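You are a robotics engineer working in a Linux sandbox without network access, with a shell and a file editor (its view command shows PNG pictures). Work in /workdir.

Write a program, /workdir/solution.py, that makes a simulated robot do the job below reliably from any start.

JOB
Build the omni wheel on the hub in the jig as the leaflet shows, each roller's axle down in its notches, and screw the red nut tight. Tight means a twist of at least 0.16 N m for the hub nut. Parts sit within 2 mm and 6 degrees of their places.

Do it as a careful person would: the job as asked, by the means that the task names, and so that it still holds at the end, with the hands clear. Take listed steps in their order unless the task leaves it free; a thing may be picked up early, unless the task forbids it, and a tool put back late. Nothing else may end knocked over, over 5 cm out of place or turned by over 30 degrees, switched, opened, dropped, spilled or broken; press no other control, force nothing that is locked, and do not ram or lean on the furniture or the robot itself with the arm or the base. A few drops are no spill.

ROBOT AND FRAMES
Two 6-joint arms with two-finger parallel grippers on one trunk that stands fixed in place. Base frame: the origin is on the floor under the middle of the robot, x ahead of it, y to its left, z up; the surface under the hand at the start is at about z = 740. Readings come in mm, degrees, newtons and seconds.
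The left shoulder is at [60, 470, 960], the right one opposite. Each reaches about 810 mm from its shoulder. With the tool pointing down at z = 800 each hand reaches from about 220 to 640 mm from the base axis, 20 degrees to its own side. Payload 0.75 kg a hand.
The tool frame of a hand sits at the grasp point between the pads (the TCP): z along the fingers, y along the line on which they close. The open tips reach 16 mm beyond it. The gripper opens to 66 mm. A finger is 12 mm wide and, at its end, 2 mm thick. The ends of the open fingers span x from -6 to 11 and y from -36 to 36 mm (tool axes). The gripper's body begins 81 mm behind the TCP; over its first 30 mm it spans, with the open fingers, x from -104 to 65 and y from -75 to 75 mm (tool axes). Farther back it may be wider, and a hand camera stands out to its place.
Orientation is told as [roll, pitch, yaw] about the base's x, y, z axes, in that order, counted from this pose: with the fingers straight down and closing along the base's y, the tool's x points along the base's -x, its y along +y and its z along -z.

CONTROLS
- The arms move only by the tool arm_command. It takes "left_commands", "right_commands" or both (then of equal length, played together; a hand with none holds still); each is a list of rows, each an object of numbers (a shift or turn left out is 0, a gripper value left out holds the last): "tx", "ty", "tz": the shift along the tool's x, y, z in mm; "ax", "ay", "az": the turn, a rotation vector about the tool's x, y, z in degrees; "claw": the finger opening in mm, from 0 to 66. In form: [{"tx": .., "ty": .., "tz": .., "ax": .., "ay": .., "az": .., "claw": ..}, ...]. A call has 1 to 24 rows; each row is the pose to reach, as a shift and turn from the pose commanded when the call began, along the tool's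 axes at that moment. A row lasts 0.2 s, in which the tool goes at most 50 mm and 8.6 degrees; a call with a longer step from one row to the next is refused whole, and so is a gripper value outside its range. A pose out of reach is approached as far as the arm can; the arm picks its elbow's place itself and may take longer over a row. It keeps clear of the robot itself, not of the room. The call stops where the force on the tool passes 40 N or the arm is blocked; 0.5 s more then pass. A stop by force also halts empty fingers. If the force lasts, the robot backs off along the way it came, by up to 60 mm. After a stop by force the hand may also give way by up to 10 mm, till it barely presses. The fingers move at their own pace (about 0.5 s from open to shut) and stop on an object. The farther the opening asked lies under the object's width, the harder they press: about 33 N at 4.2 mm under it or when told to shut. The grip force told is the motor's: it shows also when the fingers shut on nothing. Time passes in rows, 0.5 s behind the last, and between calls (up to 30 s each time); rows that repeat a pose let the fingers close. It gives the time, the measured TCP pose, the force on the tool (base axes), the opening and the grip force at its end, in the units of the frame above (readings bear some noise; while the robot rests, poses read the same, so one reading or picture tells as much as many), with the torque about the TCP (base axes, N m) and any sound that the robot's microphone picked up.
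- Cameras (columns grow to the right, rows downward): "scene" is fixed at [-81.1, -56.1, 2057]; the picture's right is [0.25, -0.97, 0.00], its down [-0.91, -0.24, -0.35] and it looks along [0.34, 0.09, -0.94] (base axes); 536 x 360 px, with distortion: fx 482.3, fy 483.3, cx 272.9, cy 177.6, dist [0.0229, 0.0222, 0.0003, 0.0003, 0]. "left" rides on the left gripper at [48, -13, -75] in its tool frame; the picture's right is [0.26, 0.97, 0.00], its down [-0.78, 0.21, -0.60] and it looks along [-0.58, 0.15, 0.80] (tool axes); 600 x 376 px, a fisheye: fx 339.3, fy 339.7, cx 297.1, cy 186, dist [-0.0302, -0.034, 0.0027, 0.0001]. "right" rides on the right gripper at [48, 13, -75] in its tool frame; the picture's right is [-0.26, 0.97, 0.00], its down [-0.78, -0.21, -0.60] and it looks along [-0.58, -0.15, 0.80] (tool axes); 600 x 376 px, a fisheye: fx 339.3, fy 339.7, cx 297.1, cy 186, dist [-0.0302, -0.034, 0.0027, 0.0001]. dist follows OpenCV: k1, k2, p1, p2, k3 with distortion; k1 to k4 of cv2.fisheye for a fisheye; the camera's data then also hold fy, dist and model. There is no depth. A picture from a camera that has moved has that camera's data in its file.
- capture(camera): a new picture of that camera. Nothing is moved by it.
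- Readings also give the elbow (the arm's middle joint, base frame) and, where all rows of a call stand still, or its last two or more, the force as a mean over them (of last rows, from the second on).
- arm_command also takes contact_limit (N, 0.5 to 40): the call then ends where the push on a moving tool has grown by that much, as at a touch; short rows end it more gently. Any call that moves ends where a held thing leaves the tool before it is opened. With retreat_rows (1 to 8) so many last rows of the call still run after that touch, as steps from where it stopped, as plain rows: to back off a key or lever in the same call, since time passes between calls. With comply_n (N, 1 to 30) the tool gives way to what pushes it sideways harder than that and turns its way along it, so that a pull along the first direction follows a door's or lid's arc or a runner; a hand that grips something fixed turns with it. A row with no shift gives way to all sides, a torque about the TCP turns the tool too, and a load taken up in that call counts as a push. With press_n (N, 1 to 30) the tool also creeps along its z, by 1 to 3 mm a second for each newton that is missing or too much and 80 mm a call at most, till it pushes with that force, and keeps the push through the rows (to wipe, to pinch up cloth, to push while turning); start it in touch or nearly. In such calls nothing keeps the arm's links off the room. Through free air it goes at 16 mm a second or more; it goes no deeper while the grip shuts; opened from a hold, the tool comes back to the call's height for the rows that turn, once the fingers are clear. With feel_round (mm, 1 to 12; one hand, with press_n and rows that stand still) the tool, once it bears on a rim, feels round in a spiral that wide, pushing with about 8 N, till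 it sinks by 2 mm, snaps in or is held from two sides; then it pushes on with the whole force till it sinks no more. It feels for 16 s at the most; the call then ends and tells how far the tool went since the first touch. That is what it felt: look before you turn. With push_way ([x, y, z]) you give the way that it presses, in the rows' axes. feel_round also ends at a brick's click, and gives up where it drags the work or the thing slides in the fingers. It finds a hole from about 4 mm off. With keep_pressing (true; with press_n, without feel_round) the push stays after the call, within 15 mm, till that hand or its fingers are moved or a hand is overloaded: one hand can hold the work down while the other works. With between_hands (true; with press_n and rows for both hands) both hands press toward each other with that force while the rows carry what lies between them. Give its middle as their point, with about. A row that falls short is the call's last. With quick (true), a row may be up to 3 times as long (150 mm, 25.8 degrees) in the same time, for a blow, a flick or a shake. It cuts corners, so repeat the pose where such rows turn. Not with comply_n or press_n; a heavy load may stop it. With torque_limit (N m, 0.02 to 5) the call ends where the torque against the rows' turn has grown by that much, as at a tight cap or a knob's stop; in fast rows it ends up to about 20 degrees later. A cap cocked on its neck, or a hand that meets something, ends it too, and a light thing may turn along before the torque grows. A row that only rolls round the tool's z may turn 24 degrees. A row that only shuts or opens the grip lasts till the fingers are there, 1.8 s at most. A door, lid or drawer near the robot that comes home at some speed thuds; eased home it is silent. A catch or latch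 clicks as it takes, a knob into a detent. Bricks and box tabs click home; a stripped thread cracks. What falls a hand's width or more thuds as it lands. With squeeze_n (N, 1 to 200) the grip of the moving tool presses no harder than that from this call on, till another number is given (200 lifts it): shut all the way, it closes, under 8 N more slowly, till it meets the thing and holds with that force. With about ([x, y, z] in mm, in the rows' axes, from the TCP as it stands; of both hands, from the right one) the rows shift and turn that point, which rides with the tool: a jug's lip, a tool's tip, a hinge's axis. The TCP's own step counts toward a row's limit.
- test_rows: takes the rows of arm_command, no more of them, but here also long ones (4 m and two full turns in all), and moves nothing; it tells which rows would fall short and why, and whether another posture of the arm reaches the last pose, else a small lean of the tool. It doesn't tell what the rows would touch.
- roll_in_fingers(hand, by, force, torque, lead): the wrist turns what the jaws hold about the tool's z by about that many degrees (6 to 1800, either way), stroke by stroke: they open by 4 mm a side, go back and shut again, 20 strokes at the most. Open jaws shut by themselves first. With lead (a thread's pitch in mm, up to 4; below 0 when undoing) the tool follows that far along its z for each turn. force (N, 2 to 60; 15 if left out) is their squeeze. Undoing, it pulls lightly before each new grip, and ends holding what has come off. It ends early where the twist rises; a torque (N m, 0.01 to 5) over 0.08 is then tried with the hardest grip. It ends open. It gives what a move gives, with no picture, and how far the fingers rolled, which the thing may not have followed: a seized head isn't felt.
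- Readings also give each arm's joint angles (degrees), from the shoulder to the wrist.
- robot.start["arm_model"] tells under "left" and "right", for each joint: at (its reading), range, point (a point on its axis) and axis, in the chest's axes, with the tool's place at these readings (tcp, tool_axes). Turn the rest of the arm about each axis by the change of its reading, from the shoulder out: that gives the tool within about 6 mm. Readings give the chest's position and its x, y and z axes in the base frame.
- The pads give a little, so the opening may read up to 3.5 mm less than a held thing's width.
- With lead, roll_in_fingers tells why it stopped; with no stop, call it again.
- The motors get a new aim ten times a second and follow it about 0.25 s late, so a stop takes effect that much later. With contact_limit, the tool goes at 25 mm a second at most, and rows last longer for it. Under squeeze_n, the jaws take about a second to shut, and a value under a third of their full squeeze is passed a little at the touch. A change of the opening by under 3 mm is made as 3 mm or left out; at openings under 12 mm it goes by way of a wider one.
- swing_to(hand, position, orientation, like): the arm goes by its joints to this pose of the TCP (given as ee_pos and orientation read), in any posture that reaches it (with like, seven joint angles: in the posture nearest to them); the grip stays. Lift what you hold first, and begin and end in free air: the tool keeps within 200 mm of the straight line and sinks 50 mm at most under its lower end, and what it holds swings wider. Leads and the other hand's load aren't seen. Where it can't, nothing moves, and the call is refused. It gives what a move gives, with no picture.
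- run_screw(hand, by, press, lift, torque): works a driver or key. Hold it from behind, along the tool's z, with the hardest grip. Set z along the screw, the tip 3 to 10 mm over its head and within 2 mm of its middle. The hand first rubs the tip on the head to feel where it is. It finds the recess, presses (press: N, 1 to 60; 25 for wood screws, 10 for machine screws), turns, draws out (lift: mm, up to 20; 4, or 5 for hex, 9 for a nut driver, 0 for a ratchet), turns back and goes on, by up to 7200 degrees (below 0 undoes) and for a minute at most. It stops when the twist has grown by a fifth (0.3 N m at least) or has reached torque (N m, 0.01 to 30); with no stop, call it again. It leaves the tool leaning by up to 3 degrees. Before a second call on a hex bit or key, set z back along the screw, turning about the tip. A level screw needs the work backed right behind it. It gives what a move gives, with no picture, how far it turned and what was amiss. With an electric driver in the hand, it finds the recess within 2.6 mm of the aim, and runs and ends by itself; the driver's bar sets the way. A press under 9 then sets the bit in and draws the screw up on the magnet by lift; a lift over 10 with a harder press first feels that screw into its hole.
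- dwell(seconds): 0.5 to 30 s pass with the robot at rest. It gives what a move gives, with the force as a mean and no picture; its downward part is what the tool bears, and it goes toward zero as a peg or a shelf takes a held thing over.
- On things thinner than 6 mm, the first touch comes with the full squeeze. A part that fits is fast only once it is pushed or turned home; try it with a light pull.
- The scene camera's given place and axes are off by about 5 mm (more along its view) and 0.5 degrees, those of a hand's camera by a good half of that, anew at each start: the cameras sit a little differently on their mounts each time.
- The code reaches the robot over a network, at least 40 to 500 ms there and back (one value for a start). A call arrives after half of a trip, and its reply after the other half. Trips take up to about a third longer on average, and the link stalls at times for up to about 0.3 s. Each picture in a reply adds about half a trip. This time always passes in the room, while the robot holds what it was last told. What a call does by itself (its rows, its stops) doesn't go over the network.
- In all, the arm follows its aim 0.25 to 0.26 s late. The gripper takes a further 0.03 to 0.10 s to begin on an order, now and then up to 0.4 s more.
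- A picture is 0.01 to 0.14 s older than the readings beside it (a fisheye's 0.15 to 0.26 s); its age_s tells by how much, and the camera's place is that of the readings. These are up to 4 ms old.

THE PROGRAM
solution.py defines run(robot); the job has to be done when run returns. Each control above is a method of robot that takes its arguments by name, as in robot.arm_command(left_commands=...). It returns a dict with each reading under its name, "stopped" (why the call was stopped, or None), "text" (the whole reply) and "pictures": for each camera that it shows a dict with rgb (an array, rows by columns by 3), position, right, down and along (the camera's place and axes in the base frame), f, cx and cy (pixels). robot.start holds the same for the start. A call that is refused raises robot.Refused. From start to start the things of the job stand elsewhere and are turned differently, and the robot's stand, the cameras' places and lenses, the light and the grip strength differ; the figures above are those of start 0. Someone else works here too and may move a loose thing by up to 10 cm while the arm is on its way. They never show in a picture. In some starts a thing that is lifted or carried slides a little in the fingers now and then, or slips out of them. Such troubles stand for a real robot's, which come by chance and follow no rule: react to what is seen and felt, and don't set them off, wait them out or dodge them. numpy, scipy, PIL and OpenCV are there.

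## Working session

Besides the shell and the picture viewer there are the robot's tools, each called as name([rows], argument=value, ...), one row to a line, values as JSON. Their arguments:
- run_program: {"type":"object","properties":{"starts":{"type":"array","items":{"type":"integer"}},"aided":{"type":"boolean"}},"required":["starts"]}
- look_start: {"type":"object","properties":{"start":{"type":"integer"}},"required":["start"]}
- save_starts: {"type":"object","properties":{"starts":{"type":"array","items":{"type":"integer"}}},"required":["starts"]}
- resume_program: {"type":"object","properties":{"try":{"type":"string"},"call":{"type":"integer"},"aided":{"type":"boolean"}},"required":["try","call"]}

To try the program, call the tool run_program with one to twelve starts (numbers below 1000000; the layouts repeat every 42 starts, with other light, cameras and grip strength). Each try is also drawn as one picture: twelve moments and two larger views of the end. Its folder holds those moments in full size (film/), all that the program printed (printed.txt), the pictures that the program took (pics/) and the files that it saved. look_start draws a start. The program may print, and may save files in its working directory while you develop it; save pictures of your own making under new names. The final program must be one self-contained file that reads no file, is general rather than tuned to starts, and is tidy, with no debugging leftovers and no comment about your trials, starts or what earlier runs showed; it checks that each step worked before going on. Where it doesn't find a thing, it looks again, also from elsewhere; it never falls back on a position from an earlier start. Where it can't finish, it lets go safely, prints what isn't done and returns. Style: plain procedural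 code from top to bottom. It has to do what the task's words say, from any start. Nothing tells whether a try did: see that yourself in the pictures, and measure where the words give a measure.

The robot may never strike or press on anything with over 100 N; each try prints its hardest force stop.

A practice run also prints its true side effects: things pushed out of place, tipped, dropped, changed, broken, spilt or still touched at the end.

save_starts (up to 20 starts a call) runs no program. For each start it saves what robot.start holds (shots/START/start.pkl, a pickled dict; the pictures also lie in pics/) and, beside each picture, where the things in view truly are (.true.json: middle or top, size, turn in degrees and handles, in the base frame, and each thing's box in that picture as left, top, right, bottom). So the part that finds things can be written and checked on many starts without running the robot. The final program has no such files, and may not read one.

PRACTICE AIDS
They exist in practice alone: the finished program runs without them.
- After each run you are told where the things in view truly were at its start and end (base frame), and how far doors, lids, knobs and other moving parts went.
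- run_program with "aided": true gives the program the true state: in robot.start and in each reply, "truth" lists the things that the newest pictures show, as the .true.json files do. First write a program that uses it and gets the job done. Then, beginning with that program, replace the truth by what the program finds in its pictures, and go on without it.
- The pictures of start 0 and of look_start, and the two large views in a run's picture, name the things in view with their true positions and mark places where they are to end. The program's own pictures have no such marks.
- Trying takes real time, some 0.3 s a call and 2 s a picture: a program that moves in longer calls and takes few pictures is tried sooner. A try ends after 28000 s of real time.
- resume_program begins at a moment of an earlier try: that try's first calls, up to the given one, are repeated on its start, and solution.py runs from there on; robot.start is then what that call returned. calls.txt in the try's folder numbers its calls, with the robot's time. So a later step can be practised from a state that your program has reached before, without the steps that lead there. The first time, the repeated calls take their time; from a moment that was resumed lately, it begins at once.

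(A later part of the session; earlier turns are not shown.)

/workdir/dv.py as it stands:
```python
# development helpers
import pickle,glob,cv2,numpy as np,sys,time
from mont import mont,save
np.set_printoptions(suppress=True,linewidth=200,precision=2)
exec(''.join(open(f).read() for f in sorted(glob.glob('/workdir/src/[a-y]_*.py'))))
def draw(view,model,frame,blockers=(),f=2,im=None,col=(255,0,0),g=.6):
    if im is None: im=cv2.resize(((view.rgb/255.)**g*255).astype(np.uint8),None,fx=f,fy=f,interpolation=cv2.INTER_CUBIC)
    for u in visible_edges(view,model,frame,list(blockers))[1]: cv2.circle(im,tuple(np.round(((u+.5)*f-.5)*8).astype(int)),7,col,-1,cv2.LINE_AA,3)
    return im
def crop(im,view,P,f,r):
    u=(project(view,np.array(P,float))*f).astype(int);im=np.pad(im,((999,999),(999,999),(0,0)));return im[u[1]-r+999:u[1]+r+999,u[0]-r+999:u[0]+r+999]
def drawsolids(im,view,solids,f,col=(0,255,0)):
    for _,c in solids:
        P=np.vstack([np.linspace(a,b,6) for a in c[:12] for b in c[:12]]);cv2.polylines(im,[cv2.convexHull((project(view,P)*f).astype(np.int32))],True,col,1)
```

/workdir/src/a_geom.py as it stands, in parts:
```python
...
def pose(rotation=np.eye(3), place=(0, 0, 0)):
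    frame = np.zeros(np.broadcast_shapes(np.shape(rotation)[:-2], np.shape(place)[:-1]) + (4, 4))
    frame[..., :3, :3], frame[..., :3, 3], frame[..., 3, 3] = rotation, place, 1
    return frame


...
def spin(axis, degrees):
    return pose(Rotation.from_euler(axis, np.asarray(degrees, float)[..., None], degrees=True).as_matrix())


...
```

```bash
cd /workdir && python - <<'E'
s=open('src/a_geom.py').read()
s=s.replace('''    return pose(Rotation.from_euler(axis, np.asarray(degrees, float)[..., None], degrees=True).as_matrix())
''','''    angles = np.radians(degrees)
    frame = pose(place=np.zeros(np.shape(angles) + (3,)))
    first, second = {"x": (1, 2), "y": (2, 0), "z": (0, 1)}[axis]
    frame[..., first, first] = frame[..., second, second] = np.cos(angles)
    frame[..., second, first], frame[..., first, second] = np.sin(angles), -np.sin(angles)
    return frame
''')
open('src/a_geom.py','w').write(s)
E
export OMP_NUM_THREADS=1 OPENBLAS_NUM_THREADS=1; (timeout 500 python t3.py 0 6 13 27 9 14 > v/o1.txt 2>&1 & timeout 500 python t3.py 10 1 3 12 22 8 > v/o2.txt 2>&1; wait); cat v/o1.txt v/o2.txt
```

```text
0 hub 440,30: r4 | linf l1 l0 l0 l0 l0 l2 l5 | r2 l0    pockets 1/0 4/1 1/7 0/inf 0/inf 0/2 0/0 0/0 3s
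6 hub 490,130: l3 | linf l4 l0 l5 l2 l5 linf l0 | r5>l0 l0    pockets 0/3 3/9 1/inf 0/inf 0/inf 0/inf 0/4 0/3 5s
13 hub 540,80: r7>l2 | linf r7>l0 l8 l0 l0 l1 l1 linf | r9 l1    pockets 3/3 inf/6 6/inf 1/inf 0/inf 0/inf 0/3 0/2 5s
27 hub 540,30: l7 | l1 linf l1 linf l1 l11 l3 linf | r6 l2    pockets inf/2 inf/4 inf/inf 2/inf 1/inf 0/4 0/2 2/1 5s
9 hub 490,-20: r2 | r0 linf linf l1 r0 linf l1 l4 | r1 r1    pockets inf/0 inf/0 inf/4 1/inf 0/5 0/1 0/0 2/0 5s
14 hub 490,-220: r1 | r0 r0 r3 r0 l11>r0 r2 r0 r0 | r0 linf    pockets inf/0 inf/0 inf/0 inf/0 inf/0 inf/0 inf/0 inf/0 3s
10 hub 490,130: r6>l1 | linf l1 l1 linf l0 l0 l2 l5 | l0 l2    pockets 0/4 1/inf 0/inf 0/inf 0/inf 0/inf 0/5 0/3 4s
1 hub 490,-20: r2 | l1 l5 l1 r1 r1 linf l11 l16>r5 | r1 r1    pockets inf/0 inf/0 inf/4 2/inf 1/6 1/1 1/0 3/0 4s
3 hub 490,30: r3 | linf l1 l9 l0 l0 l1 r3 l5 | l1 linf    pockets 4/0 inf/2 3/inf 0/inf 0/inf 0/2 0/1 0/0 3s
12 hub 490,80: r8 | linf l2 l4 linf l3 l0 l1 l1 | r7 l3    pockets 1/2 4/4 2/inf 0/inf 0/inf 0/6 0/2 0/1 4s
22 hub 490,-70: r1 | l2 l1 r6 linf r0 r5 l5 r0 | r0 r0    pockets inf/0 inf/0 inf/1 3/4 1/1 1/0 1/0 4/0 3s
8 hub 390,80: r4 | l0 l1 l0 l1 l0 l0 l0 l0 | r3 l0    pockets 0/0 0/1 0/6 0/inf 0/inf 0/3 0/1 0/0 1s
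```

```bash
cd /workdir; ls -la . src; wc -l src/*; cat src/a_geom.py src/b_parts.py
```

```text
.:
total 320
drwxr-xr-x  8 agent agent   4096 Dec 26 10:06 .
drwxr-xr-x 22 root  root    4096 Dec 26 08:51 ..
-rw-r--r--  1 agent agent   1298 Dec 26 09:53 body.py
-rw-r--r--  1 agent agent    996 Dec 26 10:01 dv.py
-rw-r--r--  1 agent agent    965 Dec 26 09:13 e1.py
-rw-r--r--  1 agent agent    461 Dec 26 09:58 e10.py
-rw-r--r--  1 agent agent   1371 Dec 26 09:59 e11.py
-rw-r--r--  1 agent agent    672 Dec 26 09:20 e2.py
-rw-r--r--  1 agent agent    460 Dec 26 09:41 e3.py
-rw-r--r--  1 agent agent   1761 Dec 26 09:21 e4.py
-rw-r--r--  1 agent agent   1017 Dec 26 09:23 e5.py
-rw-r--r--  1 agent agent   3783 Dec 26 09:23 e6.py
-rw-r--r--  1 agent agent   1478 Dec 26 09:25 e7.py
-rw-r--r--  1 agent agent   1300 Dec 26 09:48 e8.py
-rw-r--r--  1 agent agent    458 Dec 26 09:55 e9.py
-rw-r--r--  1 agent agent 189121 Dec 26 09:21 errs.pkl
-rw-r--r--  1 agent agent    781 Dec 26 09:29 kin.py
-rw-r--r--  1 agent agent   2754 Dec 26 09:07 lib0.py
-rw-r--r--  1 agent agent    849 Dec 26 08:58 mont.py
drwxr-xr-x  2 agent agent   4096 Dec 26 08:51 pics
drwxr-xr-x 18 agent agent   4096 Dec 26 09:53 runs
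drwxr-xr-x 34 agent agent   4096 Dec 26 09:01 shots
-rw-r--r--  1 agent agent   4833 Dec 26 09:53 solution.py
drwxr-xr-x  2 agent agent   4096 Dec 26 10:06 src
drwxr-xr-x  3 agent agent   4096 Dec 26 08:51 start0
-rw-r--r--  1 agent agent    773 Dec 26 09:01 stats.py
-rw-r--r--  1 agent agent   1620 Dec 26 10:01 t1.py
-rw-r--r--  1 agent agent   1596 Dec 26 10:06 t2.py
-rw-r--r--  1 agent agent   2425 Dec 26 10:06 t3.py
drwxr-xr-x  2 agent agent   4096 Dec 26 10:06 v
-rw-r--r--  1 agent agent  11156 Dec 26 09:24 vis0.py

src:
total 64
drwxr-xr-x 2 agent agent 4096 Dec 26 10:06 .
drwxr-xr-x 8 agent agent 4096 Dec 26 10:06 ..
-rw-r--r-- 1 agent agent 5172 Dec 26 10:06 a_geom.py
-rw-r--r-- 1 agent agent 8488 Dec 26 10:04 b_parts.py
-rw-r--r-- 1 agent agent 6524 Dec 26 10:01 c_vision.py
-rw-r--r-- 1 agent agent 6115 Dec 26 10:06 d_survey.py
-rw-r--r-- 1 agent agent 8748 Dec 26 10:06 e_motion.py
-rw-r--r-- 1 agent agent 5528 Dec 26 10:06 f_plan.py
  143 src/a_geom.py
  153 src/b_parts.py
  123 src/c_vision.py
  116 src/d_survey.py
  190 src/e_motion.py
   99 src/f_plan.py
  824 total
"""Builds the omni wheel on the hub in the jig: notched plate, eight rollers, star plate, nut.

The scene camera maps the table. Each part is then measured with a hand camera by fitting its
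outline, taken, measured again in the fingers and lowered into place against a fresh measurement
of the wheel. Lengths are in mm, angles in degrees, and poses are 4 x 4 matrices.
"""
from types import SimpleNamespace

import cv2
import numpy as np
from numpy.linalg import inv, norm
from scipy.spatial import ConvexHull
from scipy.spatial.transform import Rotation

TABLE = 740.0
UP = np.array([0.0, 0.0, 1.0])
HANDS = ("left", "right")

job = SimpleNamespace()  # all that is known about the robot and the table during a run


class Trouble(Exception):
    """The job cannot be carried on."""


# ------------------------------------------------------------------ poses and solids

def pose(rotation=np.eye(3), place=(0, 0, 0)):
    frame = np.zeros(np.broadcast_shapes(np.shape(rotation)[:-2], np.shape(place)[:-1]) + (4, 4))
    frame[..., :3, :3], frame[..., :3, 3], frame[..., 3, 3] = rotation, place, 1
    return frame


def shift(place):
    return pose(place=place)


def spin(axis, degrees):
    angles = np.radians(degrees)
    frame = pose(place=np.zeros(np.shape(angles) + (3,)))
    first, second = {"x": (1, 2), "y": (2, 0), "z": (0, 1)}[axis]
    frame[..., first, first] = frame[..., second, second] = np.cos(angles)
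    frame[..., second, first], frame[..., first, second] = np.sin(angles), -np.sin(angles)
    return frame


def turn_between(first, second):
    """The rotation vector, in the outer axes, that turns the first pose into the second."""
    return Rotation.from_matrix(second[:3, :3] @ first[:3, :3].T).as_rotvec(degrees=True)


def turned(frame, vector):
    """The pose turned about its own origin by a rotation vector in the outer axes."""
    return pose(Rotation.from_rotvec(vector, degrees=True).as_matrix() @ frame[:3, :3], frame[:3, 3])


def placed(frame, points):
    offset = frame[..., None, :3, 3] if frame.ndim > 2 else frame[:3, 3]
    return points @ np.swapaxes(frame[..., :3, :3], -1, -2) + offset


def unit(vectors):
    return vectors / (norm(vectors, axis=-1, keepdims=True) + 1e-12)


def grid(*axes):
    return np.stack(np.meshgrid(*axes, indexing="ij"), -1).reshape(-1, len(axes)).astype(float)


def spread(limit, step):
    return step * np.arange(-int(limit / step), int(limit / step) + 1)


def level(outline, z):
    return np.c_[np.array(outline, float), np.full(len(outline), z)]


def circle(radius, count=32, start=0.0):
    angles = np.radians(start) + np.linspace(0, 2 * np.pi, count, endpoint=False)
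    return radius * np.c_[np.cos(angles), np.sin(angles)]


def oblong(x, y):
    return np.array([(x, y), (-x, y), (-x, -y), (x, -y)], float)


def loop(outline, z):
    return level(np.vstack([outline, outline[:1]]), z)


def uprights(outline, low, high):
    return list(np.stack([level(outline, low), level(outline, high)], 1))


def solid(*corners):
    """A convex body as (planes, corners); the planes' values are negative inside it."""
    corners = np.vstack(corners).astype(float)
    return np.unique(ConvexHull(corners).equations.round(5), axis=0), corners


def prism(outline, low, high):
    return solid(level(outline, low), level(outline, high))


def solids_at(frame, solids):
    back = inv(frame)
    return [(planes @ back, placed(frame, corners)) for planes, corners in solids]


def hidden(points, eye, solids, slack):
    """Which points the solids, each shrunk by slack, hide from the eye."""
    covered = np.zeros(len(points), bool)
    for planes, _ in solids:
        rate = (eye - points) @ planes[:, :3].T + 1e-9
        crossing = -(points @ planes[:, :3].T + planes[:, 3] + slack) / rate
        covered |= np.where(rate < 0, crossing, 0).max(1).clip(0) < np.where(rate > 0, crossing, 1).min(1).clip(None, 1)
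    return covered


def clearance(frames, points, solids, enough):
    """For each pose, how far the points that ride on it stay from the solids, up to enough."""
    cloud = placed(frames, points).reshape(-1, 3)
    order = np.argsort(cloud[:, 2])
    x, y, z = cloud[order].T.copy()
    gaps = np.full(len(cloud), float(enough))
    for planes, corners in solids:
        low, high = corners.min(0) - enough, corners.max(0) + enough
        end = np.searchsorted(z, high[2])
        near = order[:end][(x[:end] > low[0]) & (x[:end] < high[0]) & (y[:end] > low[1]) & (y[:end] < high[1])]
        gaps[near] = np.minimum(gaps[near], (planes[:, :3] @ cloud[near].T + planes[:, 3:]).max(0))
    return gaps.reshape(len(frames), len(points)).min(1)


def traced(lines, step=2.0):
    """Points along the polylines, with the direction of the line at each."""
    starts = np.vstack([line[:-1] for line in lines])
    spans = np.vstack([np.diff(line, axis=0) for line in lines])
    counts = np.maximum(1, np.round(norm(spans, axis=1) / step)).astype(int)
    which = np.repeat(np.arange(len(starts)), counts)
    shares = np.concatenate([(np.arange(count) + 0.5) / count for count in counts])
    return starts[which] + shares[:, None] * spans[which], unit(spans)[which]


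# ------------------------------------------------------------------ the parts and the gripper
# The origin of the hub, a plate or the nut is the middle of its underside; a plate's x points
# through a pocket. The origin of a roller is its middle, and its y is the axle.

FLANGE_TOP, SHANK_TOP, STUD_TOP = 31.5, 63.0, 76.0
NOTCHED_HEIGHT, STAR_HEIGHT, NUT_HEIGHT = 14.6, 16.0, 15.0
SEAT = (50.0, 0.0, 11.0)  # the middle of a roller whose axle is down in the notches
BARREL = np.array([(-10.75, 10.4), (-10.0, 11.2), (-7.5, 11.55), (-5, 11.8), (-2.5, 11.95), (0, 12),
                   (2.5, 11.95), (5, 11.8), (7.5, 11.55), (10.0, 11.2), (10.75, 10.4)])  # (y, radius)
TIP = 15.3  # the finger tips along the tool's z
TIPS = np.array([3.3, 0.0, TIP])  # the point midway between them, in the tool's axes
TIPS_DOWN = spin("y", 180) @ shift(-TIPS)  # the tool pointing down with that point at the origin


def part(name, lines, solids, **more):
    edges = traced(lines)
    return SimpleNamespace(name=name, edges=lambda eye: edges, solids=solids, dark=False, **more)


def boss_grasps(height, yaws):
    """Tool poses that take a round boss of this height by its sides, at several leans."""
    return np.array([shift(UP * (height + 5 * np.sin(np.radians(abs(lean))))) @ spin("z", yaw) @ spin("y", lean) @ TIPS_DOWN
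                     for yaw in yaws for lean in range(-45, 50, 5)])


def with_mirror(half):
    """The outline of a plate's arm from its half; the arm's middle lies at 22.5 degrees."""
    half = np.array(half, float)
    return np.vstack([half, (half @ np.array([[1, 1], [1, -1]]) / np.sqrt(2))[::-1]])


def on_arm(x):
    return x, x * np.tan(np.pi / 8)


def make_plate(name, arm_lines, arm_solids, height):
    """A plate from one of its eight arms: a disc with a round boss and a square hole."""
    turns = spin("z", np.arange(0, 360, 45))
    lines = [placed(turn, line) for turn in turns for line in arm_lines]
    lines += [loop(circle(17), height), loop(circle(17), 3.7), loop(oblong(8.15, 8.15), height)]
    solids = [body for turn in turns for body in solids_at(turn, arm_solids)]
    solids += [prism(circle(40.2, 8, 22.5), 0, 3.7), prism(circle(17, 24), 0, height)]
    grasps = boss_grasps(height - 8.5, range(0, 90, 10))
    return part(name, lines, solids, height=height, twins=turns[::2], bulk=prism(circle(61, 16), 0, height),
                grasps=grasps, widths=np.full(len(grasps), 34.0), lift=0.0,
                shell=np.vstack([level(circle(radius, 24), z) for radius in (20, 40, 60) for z in (0, height)]))


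def make_notched_plate():
    top, side = NOTCHED_HEIGHT, 11.75
    inner = with_mirror([(33.9, side), (46.4, side), on_arm(46.4)])
    outer = with_mirror([on_arm(53.75), (53.75, side), (58.4, side), on_arm(55.5)])
    stop = with_mirror([(48, 17), (52.5, 17), on_arm(52.5)])
    foot = with_mirror([(37.2, side), (58.4, side), on_arm(55.5)])
    floor = with_mirror([(48, side), (52.5, side)])
    pocket = np.array([(37.2, -side), (37.2, side)])
    lines = [loop(inner, top), level(outer, top), level(stop, top), level(foot, 0), level(pocket, 0), level(pocket, 3.7),
             level(floor[:2], 9.4), level(floor[2:], 9.4), *uprights(outer[[2, 5]], 0, top), *uprights(inner[[0, 5]], 3.7, top)]
    solids = [prism(inner, 0, top), prism(outer[:4], 0, top), prism(outer[4:], 0, top), prism(stop, 0, top),
              prism(np.vstack([inner, outer]), 0, 9.4)]
    return make_plate("notched plate", lines, solids, top)


def make_star_plate():
    arm = with_mirror([(37.2, 12.05), (58.5, 12.05), on_arm(55.45)])
    lines = [level(np.vstack([(37.2, -12.05), arm]), z) for z in (0, 3.85)]
    return make_plate("star plate", lines, [prism(arm, 0, 3.85)], STAR_HEIGHT)


def make_hub():
    base, block, shank = oblong(40.4, 50.4), oblong(22.3, 22.3), oblong(8.2, 8.2)
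    lines = [loop(base, 0), loop(base, 4.8), loop(block, 4.8), loop(block, 26.2), *uprights(block, 4.8, 26.2),
             loop(circle(24), FLANGE_TOP), loop(shank, FLANGE_TOP), loop(shank, 60.4), *uprights(shank, FLANGE_TOP, 60.4),
             loop(oblong(6.2, 6.2), SHANK_TOP), loop(circle(4.15, 16), STUD_TOP)]
    lines += [loop(circle(3.4, 12) + bolt, 7.2) for bolt in oblong(30.55, 40.8)]
    solids = [prism(base, 0, 4.8), prism(block, 0, 26.2), prism(circle(24, 24), 26.2, FLANGE_TOP),
              solid(level(shank, 0), level(shank, 60.4), level(oblong(6.2, 6.2), SHANK_TOP)),
              solid(level(circle(5, 12), 0), level(circle(5, 12), STUD_TOP - 1), level(circle(4.15, 12), STUD_TOP))]
    return part("hub", lines, solids)


def make_nut():
    lines = [loop(circle(15.7), NUT_HEIGHT), loop(circle(15.7), 0), loop(circle(5.3, 16), NUT_HEIGHT)]
    body = prism(circle(15.8, 24), 0, NUT_HEIGHT)
    grasps = boss_grasps(NUT_HEIGHT - 11, [0])
    return part("nut", lines, [body], height=NUT_HEIGHT, twins=spin("z", np.arange(0, 360, 10)), bulk=body,
                grasps=grasps, widths=np.full(len(grasps), 31.5), lift=0.0, shell=body[1])


def barrel_outline(eye):
    """The silhouette of a roller as the eye sees it: both flanks and the rims of its ends."""
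    y, radius = BARREL[1:-1].T
    bearing, distance = np.arctan2(eye[2], eye[0]), np.hypot(eye[0], eye[2])
    graze = np.arccos(np.clip((radius + np.gradient(radius, y) * (eye[1] - y)) / distance, -1, 1))
    lines = [np.c_[radius * np.cos(bearing + side * graze), y, radius * np.sin(bearing + side * graze)] for side in (1, -1)]
    for end, (rim, shoulder) in ((-1, BARREL[:2]), (1, BARREL[:-3:-1])):
        beyond = end * (eye[1] - rim[0])
        y, radius = shoulder if abs(beyond) > distance else rim
        angles = bearing + np.pi * (beyond > 0) + np.linspace(-1.25, 1.25, 17)
        lines.append(np.c_[radius * np.cos(angles), np.full(17, y), radius * np.sin(angles)])
    return traced(lines, 1.2)


def make_roller():
    def rings(profile, count):
        return np.vstack([level(circle(radius, count), y)[:, [0, 2, 1]] for y, radius in profile])

    body, axle = solid(rings(BARREL[[0, 2, 8, 10]], 16)), solid(rings([(-16.5, 1.5), (16.5, 1.5)], 6))
    across = [spin("z", 90) @ spin("y", lean) @ shift((0, 0, -4)) @ TIPS_DOWN for lean in range(-40, 45, 5)]
    by_axle = [shift((0, 0, -4)) @ TIPS_DOWN]
    rolls = spin("y", np.arange(0, 360, 5))
    return SimpleNamespace(name="roller", edges=barrel_outline, solids=[axle, body], dark=True,
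                           twins=np.vstack([rolls, rolls @ spin("z", 180)]), bulk=prism(circle(16, 12), -12, 12),
                           grasps=np.array(across + by_axle), widths=np.array([24.0] * len(across) + [33.0]),
                           lift=12.0, shell=np.vstack([body[1], axle[1]]))


def finger_section(opening, side, back):
    """The corners of a finger's cross-section, this far back from its tip."""
    far, near = -1.35 - 0.353 * back, 8.5 + 0.198 * back
    inner, outer = opening / 2 + 0.096 * back, opening / 2 + 1.7 + 0.436 * back
    return level([(far, side * inner), (near, side * inner), (near, side * outer), (far, side * outer)], TIP - back)


def finger_solids(opening):
    """The fingers and their mounts, which hide part of a hand's picture."""
    fingers = [solid(finger_section(opening, side, 0), finger_section(opening, side, 96)) for side in (1, -1)]
    mounts = [prism(oblong(25, 17) + (2, side * (opening / 2 + 12)), -81, -47) for side in (1, -1)]
    return fingers + mounts


def finger_edges(opening):
    """The edges of the fingers that the hand's own camera sees."""
    lines = []
    for side in (1, -1):
        def edge(corner, *backs):
            return np.array([finger_section(opening, side, back)[corner] for back in backs])
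        lines += [finger_section(opening, side, 0)[:2], edge(0, 1.5, 45), edge(1, 10, 30), edge(2, 2, 28)]
    return part("fingers", lines, [])


def gripper_points(opening):
    """Points on the fingers, the body and the camera, for keeping them clear of things."""
    backs = (0, 1.5, 3, 5, 7.5, 10, 14, 19, 25, 32, 40, 50, 62, 78)
    sections = [finger_section(opening, side, back) for side in (1, -1) for back in backs]
    fingers = [traced([np.vstack([section, section[:1]])], 6 + (TIP - section[0, 2]) / 8)[0] for section in sections]
    body = grid(np.linspace(-104, 65, 5), np.linspace(-75, 75, 5), [-81])
    return np.vstack(sections + fingers + [body, level(oblong(16, 28) + (48, 0), -64)])


HUB, NOTCHED, STAR, NUT, ROLLER = make_hub(), make_notched_plate(), make_star_plate(), make_nut(), make_roller()
```

```bash
cd /workdir; cat src/c_vision.py src/d_survey.py
```

```text
# ------------------------------------------------------------------ finding outlines in pictures

def camera_pose(picture):
    axes = np.c_[picture["right"], picture["down"], picture["along"]]
    return pose(Rotation.from_matrix(axes).as_matrix(), picture["position"])


def make_view(picture, camera, blockers=()):
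    """A picture with the pose of its camera and the solids that are in its way."""
    rgb = picture["rgb"].astype(np.float32)
    return SimpleNamespace(lens=picture, camera=camera, rgb=rgb, smooth=cv2.GaussianBlur(rgb, (0, 0), 0.7),
                           blockers=list(blockers))


def project(view, points):
    lens, k = view.lens, view.lens["dist"]
    x, y, z = np.moveaxis(placed(inv(view.camera), points), -1, 0)
    off_axis = np.hypot(x, y) + 1e-9
    angle = np.minimum(np.arctan2(off_axis, z), 1.3)
    if lens["model"] == "fisheye":
        scale = angle * np.polyval([k[3], k[2], k[1], k[0], 1], angle ** 2) / off_axis
    else:
        scale = np.tan(angle) * np.polyval([k[4], k[1], k[0], 1], np.minimum(np.tan(angle) ** 2, 1)) / off_axis
    return np.stack([lens["cx"] + lens["f"] * scale * x, lens["cy"] + lens["fy"] * scale * y], -1)


def sampled(image, pixels):
    pixels = pixels.astype(np.float32)
    return cv2.remap(image, pixels[..., 0], pixels[..., 1], cv2.INTER_LINEAR)


def visible_edges(view, model, frame, blockers):
    """The model's edge points that show in the view, their pixels, and the edges' normals there."""
    eye = view.camera[:3, 3]
    points, tangents = model.edges(placed(inv(frame), eye))
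    world = placed(frame, points)
    pixels = project(view, world)
    normals = unit(project(view, placed(frame, points + 0.1 * tangents)) - pixels)[:, ::-1] * (1, -1)
    if model.dark:
        normals *= np.sign(((pixels - project(view, frame[:3, 3])) * normals).sum(1))[:, None]
    keep = np.flatnonzero((pixels > 5).all(1) & (pixels < np.array(view.rgb.shape[1::-1]) - 6).all(1))
    keep = keep[~hidden(world[keep], eye, view.blockers, -1.2)]
    keep = keep[~hidden(world[keep], eye, blockers, -0.4)]
    keep = keep[~hidden(world[keep], eye, solids_at(frame, model.solids), 0.5 if model.dark else 0.15)]
    return points[keep], pixels[keep], normals[keep]


def nearest_edges(view, pixels, normals, reach, dark):
    """How far along each normal the picture has an edge, and whether it has one within reach."""
    steps = spread(reach + 1, 0.5)
    line = pixels[:, None] + steps[:, None] * normals[:, None]
    along = (normals[:, ::-1] * (1, -1))[:, None]
    colours = sum(sampled(view.smooth, line + side * along) for side in (-1, 0, 1)) / 3
    change = colours[:, 2:] - colours[:, :-2]
    slope = change.sum(2).clip(0) / np.sqrt(3) if dark else norm(change, axis=2)
    strength = slope / np.sqrt(4 * colours[:, 1:-1].mean(2) + 32)
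    before, here, after = slope[:, :-2], slope[:, 1:-1], slope[:, 2:]
    peaks = np.where((here >= before) & (here >= after), strength[:, 1:-1], 0)
    steps = steps[2:-2]
    best = np.arange(len(pixels)), (np.sqrt(peaks.clip(0, 1)) * np.exp(-0.5 * (steps / reach) ** 2)).argmax(1)
    between = 0.25 * (before - after)[best] / np.minimum((before - 2 * here + after)[best], -1e-6)
    return steps[best[1]] + between.clip(-0.25, 0.25), peaks[best] > 0.18


def fit(view, model, guess, blockers, doubt, reaches=(6, 4, 3, 2, 2)):
    """Moves the guessed pose until the model's edges lie on the picture's.

    doubt tells how far the guess may be off, along and about its own axes. The result holds the
    pose, the number of edge points that agree with the picture and their share of those in view.
    """
    def moved(values):
        return guess @ pose(Rotation.from_rotvec(values[3:], degrees=True).as_matrix(), values[:3])

    values, pull = np.zeros(6), np.diag(1 / np.square(np.array(doubt, float)))
    for reach in reaches:
        points, pixels, normals = visible_edges(view, model, moved(values), blockers)
        if len(points) < 10:
            return SimpleNamespace(pose=guess, count=0, share=0.0)
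        offsets, found = nearest_edges(view, pixels, normals, reach, model.dark)
        slopes = np.stack([((project(view, placed(moved(values + 0.01 * axis), points)) - pixels) * normals).sum(1) / 0.01
                           for axis in np.eye(6)], 1)
        change = np.zeros(6)
        for scale in np.geomspace(reach / 2, reach / 5, 6):
            weights = found / (1 + ((slopes @ change - offsets) / scale) ** 2)
            change = np.linalg.solve(slopes.T * weights @ slopes + pull, slopes.T @ (weights * offsets) - pull @ values)
        values = values + change
    agree = found & (abs(slopes @ change - offsets) < 0.8)
    return SimpleNamespace(pose=moved(values), count=int(agree.sum()), share=float(agree.mean()))


def edge_directions(image, dark, blur):
    """A complex picture of the edges' directions; doubled angles unless the dark side counts."""
    tone = cv2.GaussianBlur(np.sqrt(image + 8), (0, 0), 0.8)
    slope = (cv2.Sobel(tone, cv2.CV_32F, 1, 0) + 1j * cv2.Sobel(tone, cv2.CV_32F, 0, 1)) / 8
    if dark:
        field = slope.sum(2) / (abs(slope.sum(2)) + 0.8)
    else:
        field = (slope ** 2).sum(2) / ((abs(slope) ** 2).sum(2) + 0.03)
    return cv2.GaussianBlur(np.dstack([field.real, field.imag]).astype(np.float32), (0, 0), blur)


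def search(view, model, guesses, shifts, blockers, doubt, tries=4, blur=2.0):
    """Slides each guessed pose over the shifts, fits the most promising ones and gives the best."""
    field = edge_directions(view.rgb, model.dark, blur)
    ranked = []
    for guess in guesses:
        points, _, normals = visible_edges(view, model, guess, blockers)
        if len(points) < 10:
            continue
        some = slice(None, None, 1 + len(points) // 200)
        way = (normals[some] @ (1, 1j)) ** (1 if model.dark else 2)
        met = sampled(field, project(view, placed(guess, points[some]) + shifts[:, None]))
        scores = (met[..., 0] * way.real + met[..., 1] * way.imag).mean(1)
        for _ in range(2):
            best = shifts[scores.argmax()]
            ranked.append((scores.max(), shift(best) @ guess))
            scores[norm((shifts - best)[:, :2], axis=1) < 6] = -1
    ranked.sort(key=lambda entry: -entry[0])
    fits = [fit(view, model, frame, blockers, doubt, (3 * blur, 6, 4, 3, 2, 2)) for _, frame in ranked[:tries]]
    return max(fits, key=lambda result: result.share * result.count ** 0.3,
               default=SimpleNamespace(pose=guesses[0], count=0, share=0.0))


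# ------------------------------------------------------------------ the map of the table

CELL = 2.0
MAP_X, MAP_Y = np.arange(140, 900, CELL), np.arange(-660, 660, CELL)
MAP = grid(MAP_X, MAP_Y).reshape(len(MAP_X), len(MAP_Y), 2)


def from_above(view, height):
    """The picture spread out on the map at this height, in units of the table top's colour."""
    top = sampled(view.rgb, project(view, np.dstack([MAP, np.full(MAP.shape[:2], TABLE + height)])))
    middle = top[(abs(MAP[..., 0] - 470) < 150) & (abs(MAP[..., 1]) < 300)] + 1
    middle = np.log(middle[middle.mean(1) > 0.5 * np.percentile(middle.mean(1), 80)])
    tints = (middle - middle.mean(1, keepdims=True))[::20]
    commonest = tints[(norm(tints[:, None] - tints[::4], axis=2) < 0.02).sum(1).argmax()]
    usual = np.exp(np.median(middle[norm(middle - middle.mean(1, keepdims=True) - commonest, axis=1) < 0.03], 0))
    return top / usual


def colours_of(top):
    """Masks for the colours that tell the things on the table apart."""
    light = top.mean(2)
    red, green, blue = np.moveaxis(top, 2, 0) / (3 * light + 0.05)
    yellow = (green - blue > 0.2) & (red - green < 0.2)
    return SimpleNamespace(blue=blue - red > 0.17, yellow=yellow, red=(red - green > 0.27) & ~yellow,
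                           dark=(light < 0.42) & (np.ptp(top, axis=2) < 0.17),
                           tan=(red - blue > 0.11) & (red - green < 0.15) & ~yellow & (light > 0.5),
                           white=top.min(2) > 1.13, grey=(abs(red - blue) < 0.06) & (light > 0.55) & (light < 1.2))


def share_within(mask, inner, outer):
    """For each cell, the mean of the mask over a ring around it."""
    radius = np.hypot(*np.meshgrid(*[spread(outer, CELL)] * 2))
    ring = ((radius >= inner) & (radius <= outer)).astype(np.float32)
    return cv2.filter2D(mask.astype(np.float32), -1, ring / ring.sum())


def peaks_of(scores, least, apart, count):
    scores, found = cv2.GaussianBlur(scores.astype(np.float32), (0, 0), 1), []
    while len(found) < count and scores.max() > least:
        found.append(MAP[np.unravel_index(scores.argmax(), scores.shape)])
        scores[norm(MAP - found[-1], axis=2) < apart] = 0
    return found


def large_patches(mask, trim, share=1.0):
    """The connected parts of the mask that have this share of the largest one's size; thin bits do not count."""
    brush = cv2.getStructuringElement(cv2.MORPH_ELLIPSE, (int(trim / CELL) | 1,) * 2)
    labels = cv2.connectedComponents(cv2.morphologyEx(mask.astype(np.uint8), cv2.MORPH_OPEN, brush))[1]
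    sizes = np.bincount(labels.ravel(), minlength=2)
    return (labels > 0) & (sizes[labels] >= share * sizes[1:].max())


def filled_hull(mask):
    filled = np.zeros(mask.shape, np.uint8)
    if mask.any():
        cv2.fillConvexPoly(filled, cv2.convexHull(cv2.findNonZero(mask.astype(np.uint8))), 1)
    return filled > 0


def leaflet_solids(sheet):
    """The leaflet as a wedge that stands on the sheet's near edge and leans back."""
    outline = cv2.approxPolyDP(cv2.convexHull(MAP[sheet].astype(np.float32)), 6, True)[:, 0].astype(float)
    sides = [side for side in zip(outline, np.roll(outline, 1, 0)) if abs(side[0][1] - side[1][1]) > 200]
    if not sides:
        return []
    foot = np.array(min(sides, key=lambda side: side[0][0] + side[1][0]))
    back = unit(foot[0] - foot[1])[::-1] * (1, -1)
    back *= np.sign(back[0])
    return [solid(level(foot, TABLE), level(foot + 200 * back, TABLE), level(foot + 115 * back, TABLE + 270))]


def map_table(view):
    """Notes the bare table top, the parts board and the leaflet; gives the area where parts may lie."""
    colours = colours_of(from_above(view, 3))
    sheet = filled_hull(large_patches(colours.white & (MAP[..., 0] > 450), 8))
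    area = filled_hull(large_patches(colours.grey & ~sheet, 24, 0.15)) & ~sheet
    board = large_patches(colours_of(from_above(view, 9)).tan & area, 16)
    job.board = []
    if board.sum() * CELL ** 2 > 12000:
        job.board = [prism(cv2.boxPoints(cv2.minAreaRect(MAP[board].astype(np.float32))), TABLE - 20, TABLE + 9)]
    job.fixtures = [prism(oblong(900, 900), TABLE - 200, TABLE)] + job.board + (leaflet_solids(sheet) if sheet.any() else [])
    job.room = CELL * cv2.distanceTransform((colours.grey & area).astype(np.uint8), cv2.DIST_L2, 5)
    return area


def floor_under(place):
    on_board = any((planes @ (*place[:2], TABLE, 1)).max() < 0 for planes, _ in job.board)
    return TABLE + 9 * on_board


def spot_hubs(view, area):
    """Poses at which the scene picture may show the hub, the likeliest first."""
    top = from_above(view, 20)
    colours = colours_of(top)
    other = colours.blue | colours.yellow | colours.red | colours.dark | ~area
    detail = np.minimum(norm(np.gradient(top.mean(2)), axis=0), 0.06) / 0.06
    scores = share_within(detail, 0, 34) - 2 * share_within(other, 0, 38)
    fits = [search(view, HUB, shift((*place, TABLE)) @ spin("z", np.arange(0, 180, 7.5)), grid(spread(24, 2), spread(24, 2), [0]),
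                   [], (10, 10, 0.5, 0.2, 0.2, 10), tries=2, blur=0.8) for place in peaks_of(scores, 0.1, 60, 4)]
    return [result.pose for result in sorted(fits, key=lambda result: -result.share)]


def spot_parts(view, area):
    """The loose parts that the scene picture seems to show, as (model, place), the likeliest first."""
    low, high = colours_of(from_above(view, 6)), colours_of(from_above(view, 12))
    plain = low.grey | low.tan
    nearness = np.interp(norm(MAP - job.hub.pose[:2, 3], axis=2), (370, 420, 700), (1, 0.6, 0.4))
    spotted = []
    for model, mask, inner, outer, count in ((NOTCHED, low.blue, 48, 68, 2), (STAR, low.yellow, 48, 68, 2),
                                             (NUT, low.red, 15, 24, 3), (ROLLER, high.dark, 11, 24, 11)):
        around = share_within(plain, outer, outer + 8)
        scores = (share_within(mask, 0, inner) - 0.5 * share_within(mask, outer, outer + 8)) * (around > 0.4) * area * nearness
        spotted += [(model, np.r_[place, floor_under(place) + model.lift]) for place in peaks_of(scores, 0.3, 1.8 * inner, count)]
    return spotted
```

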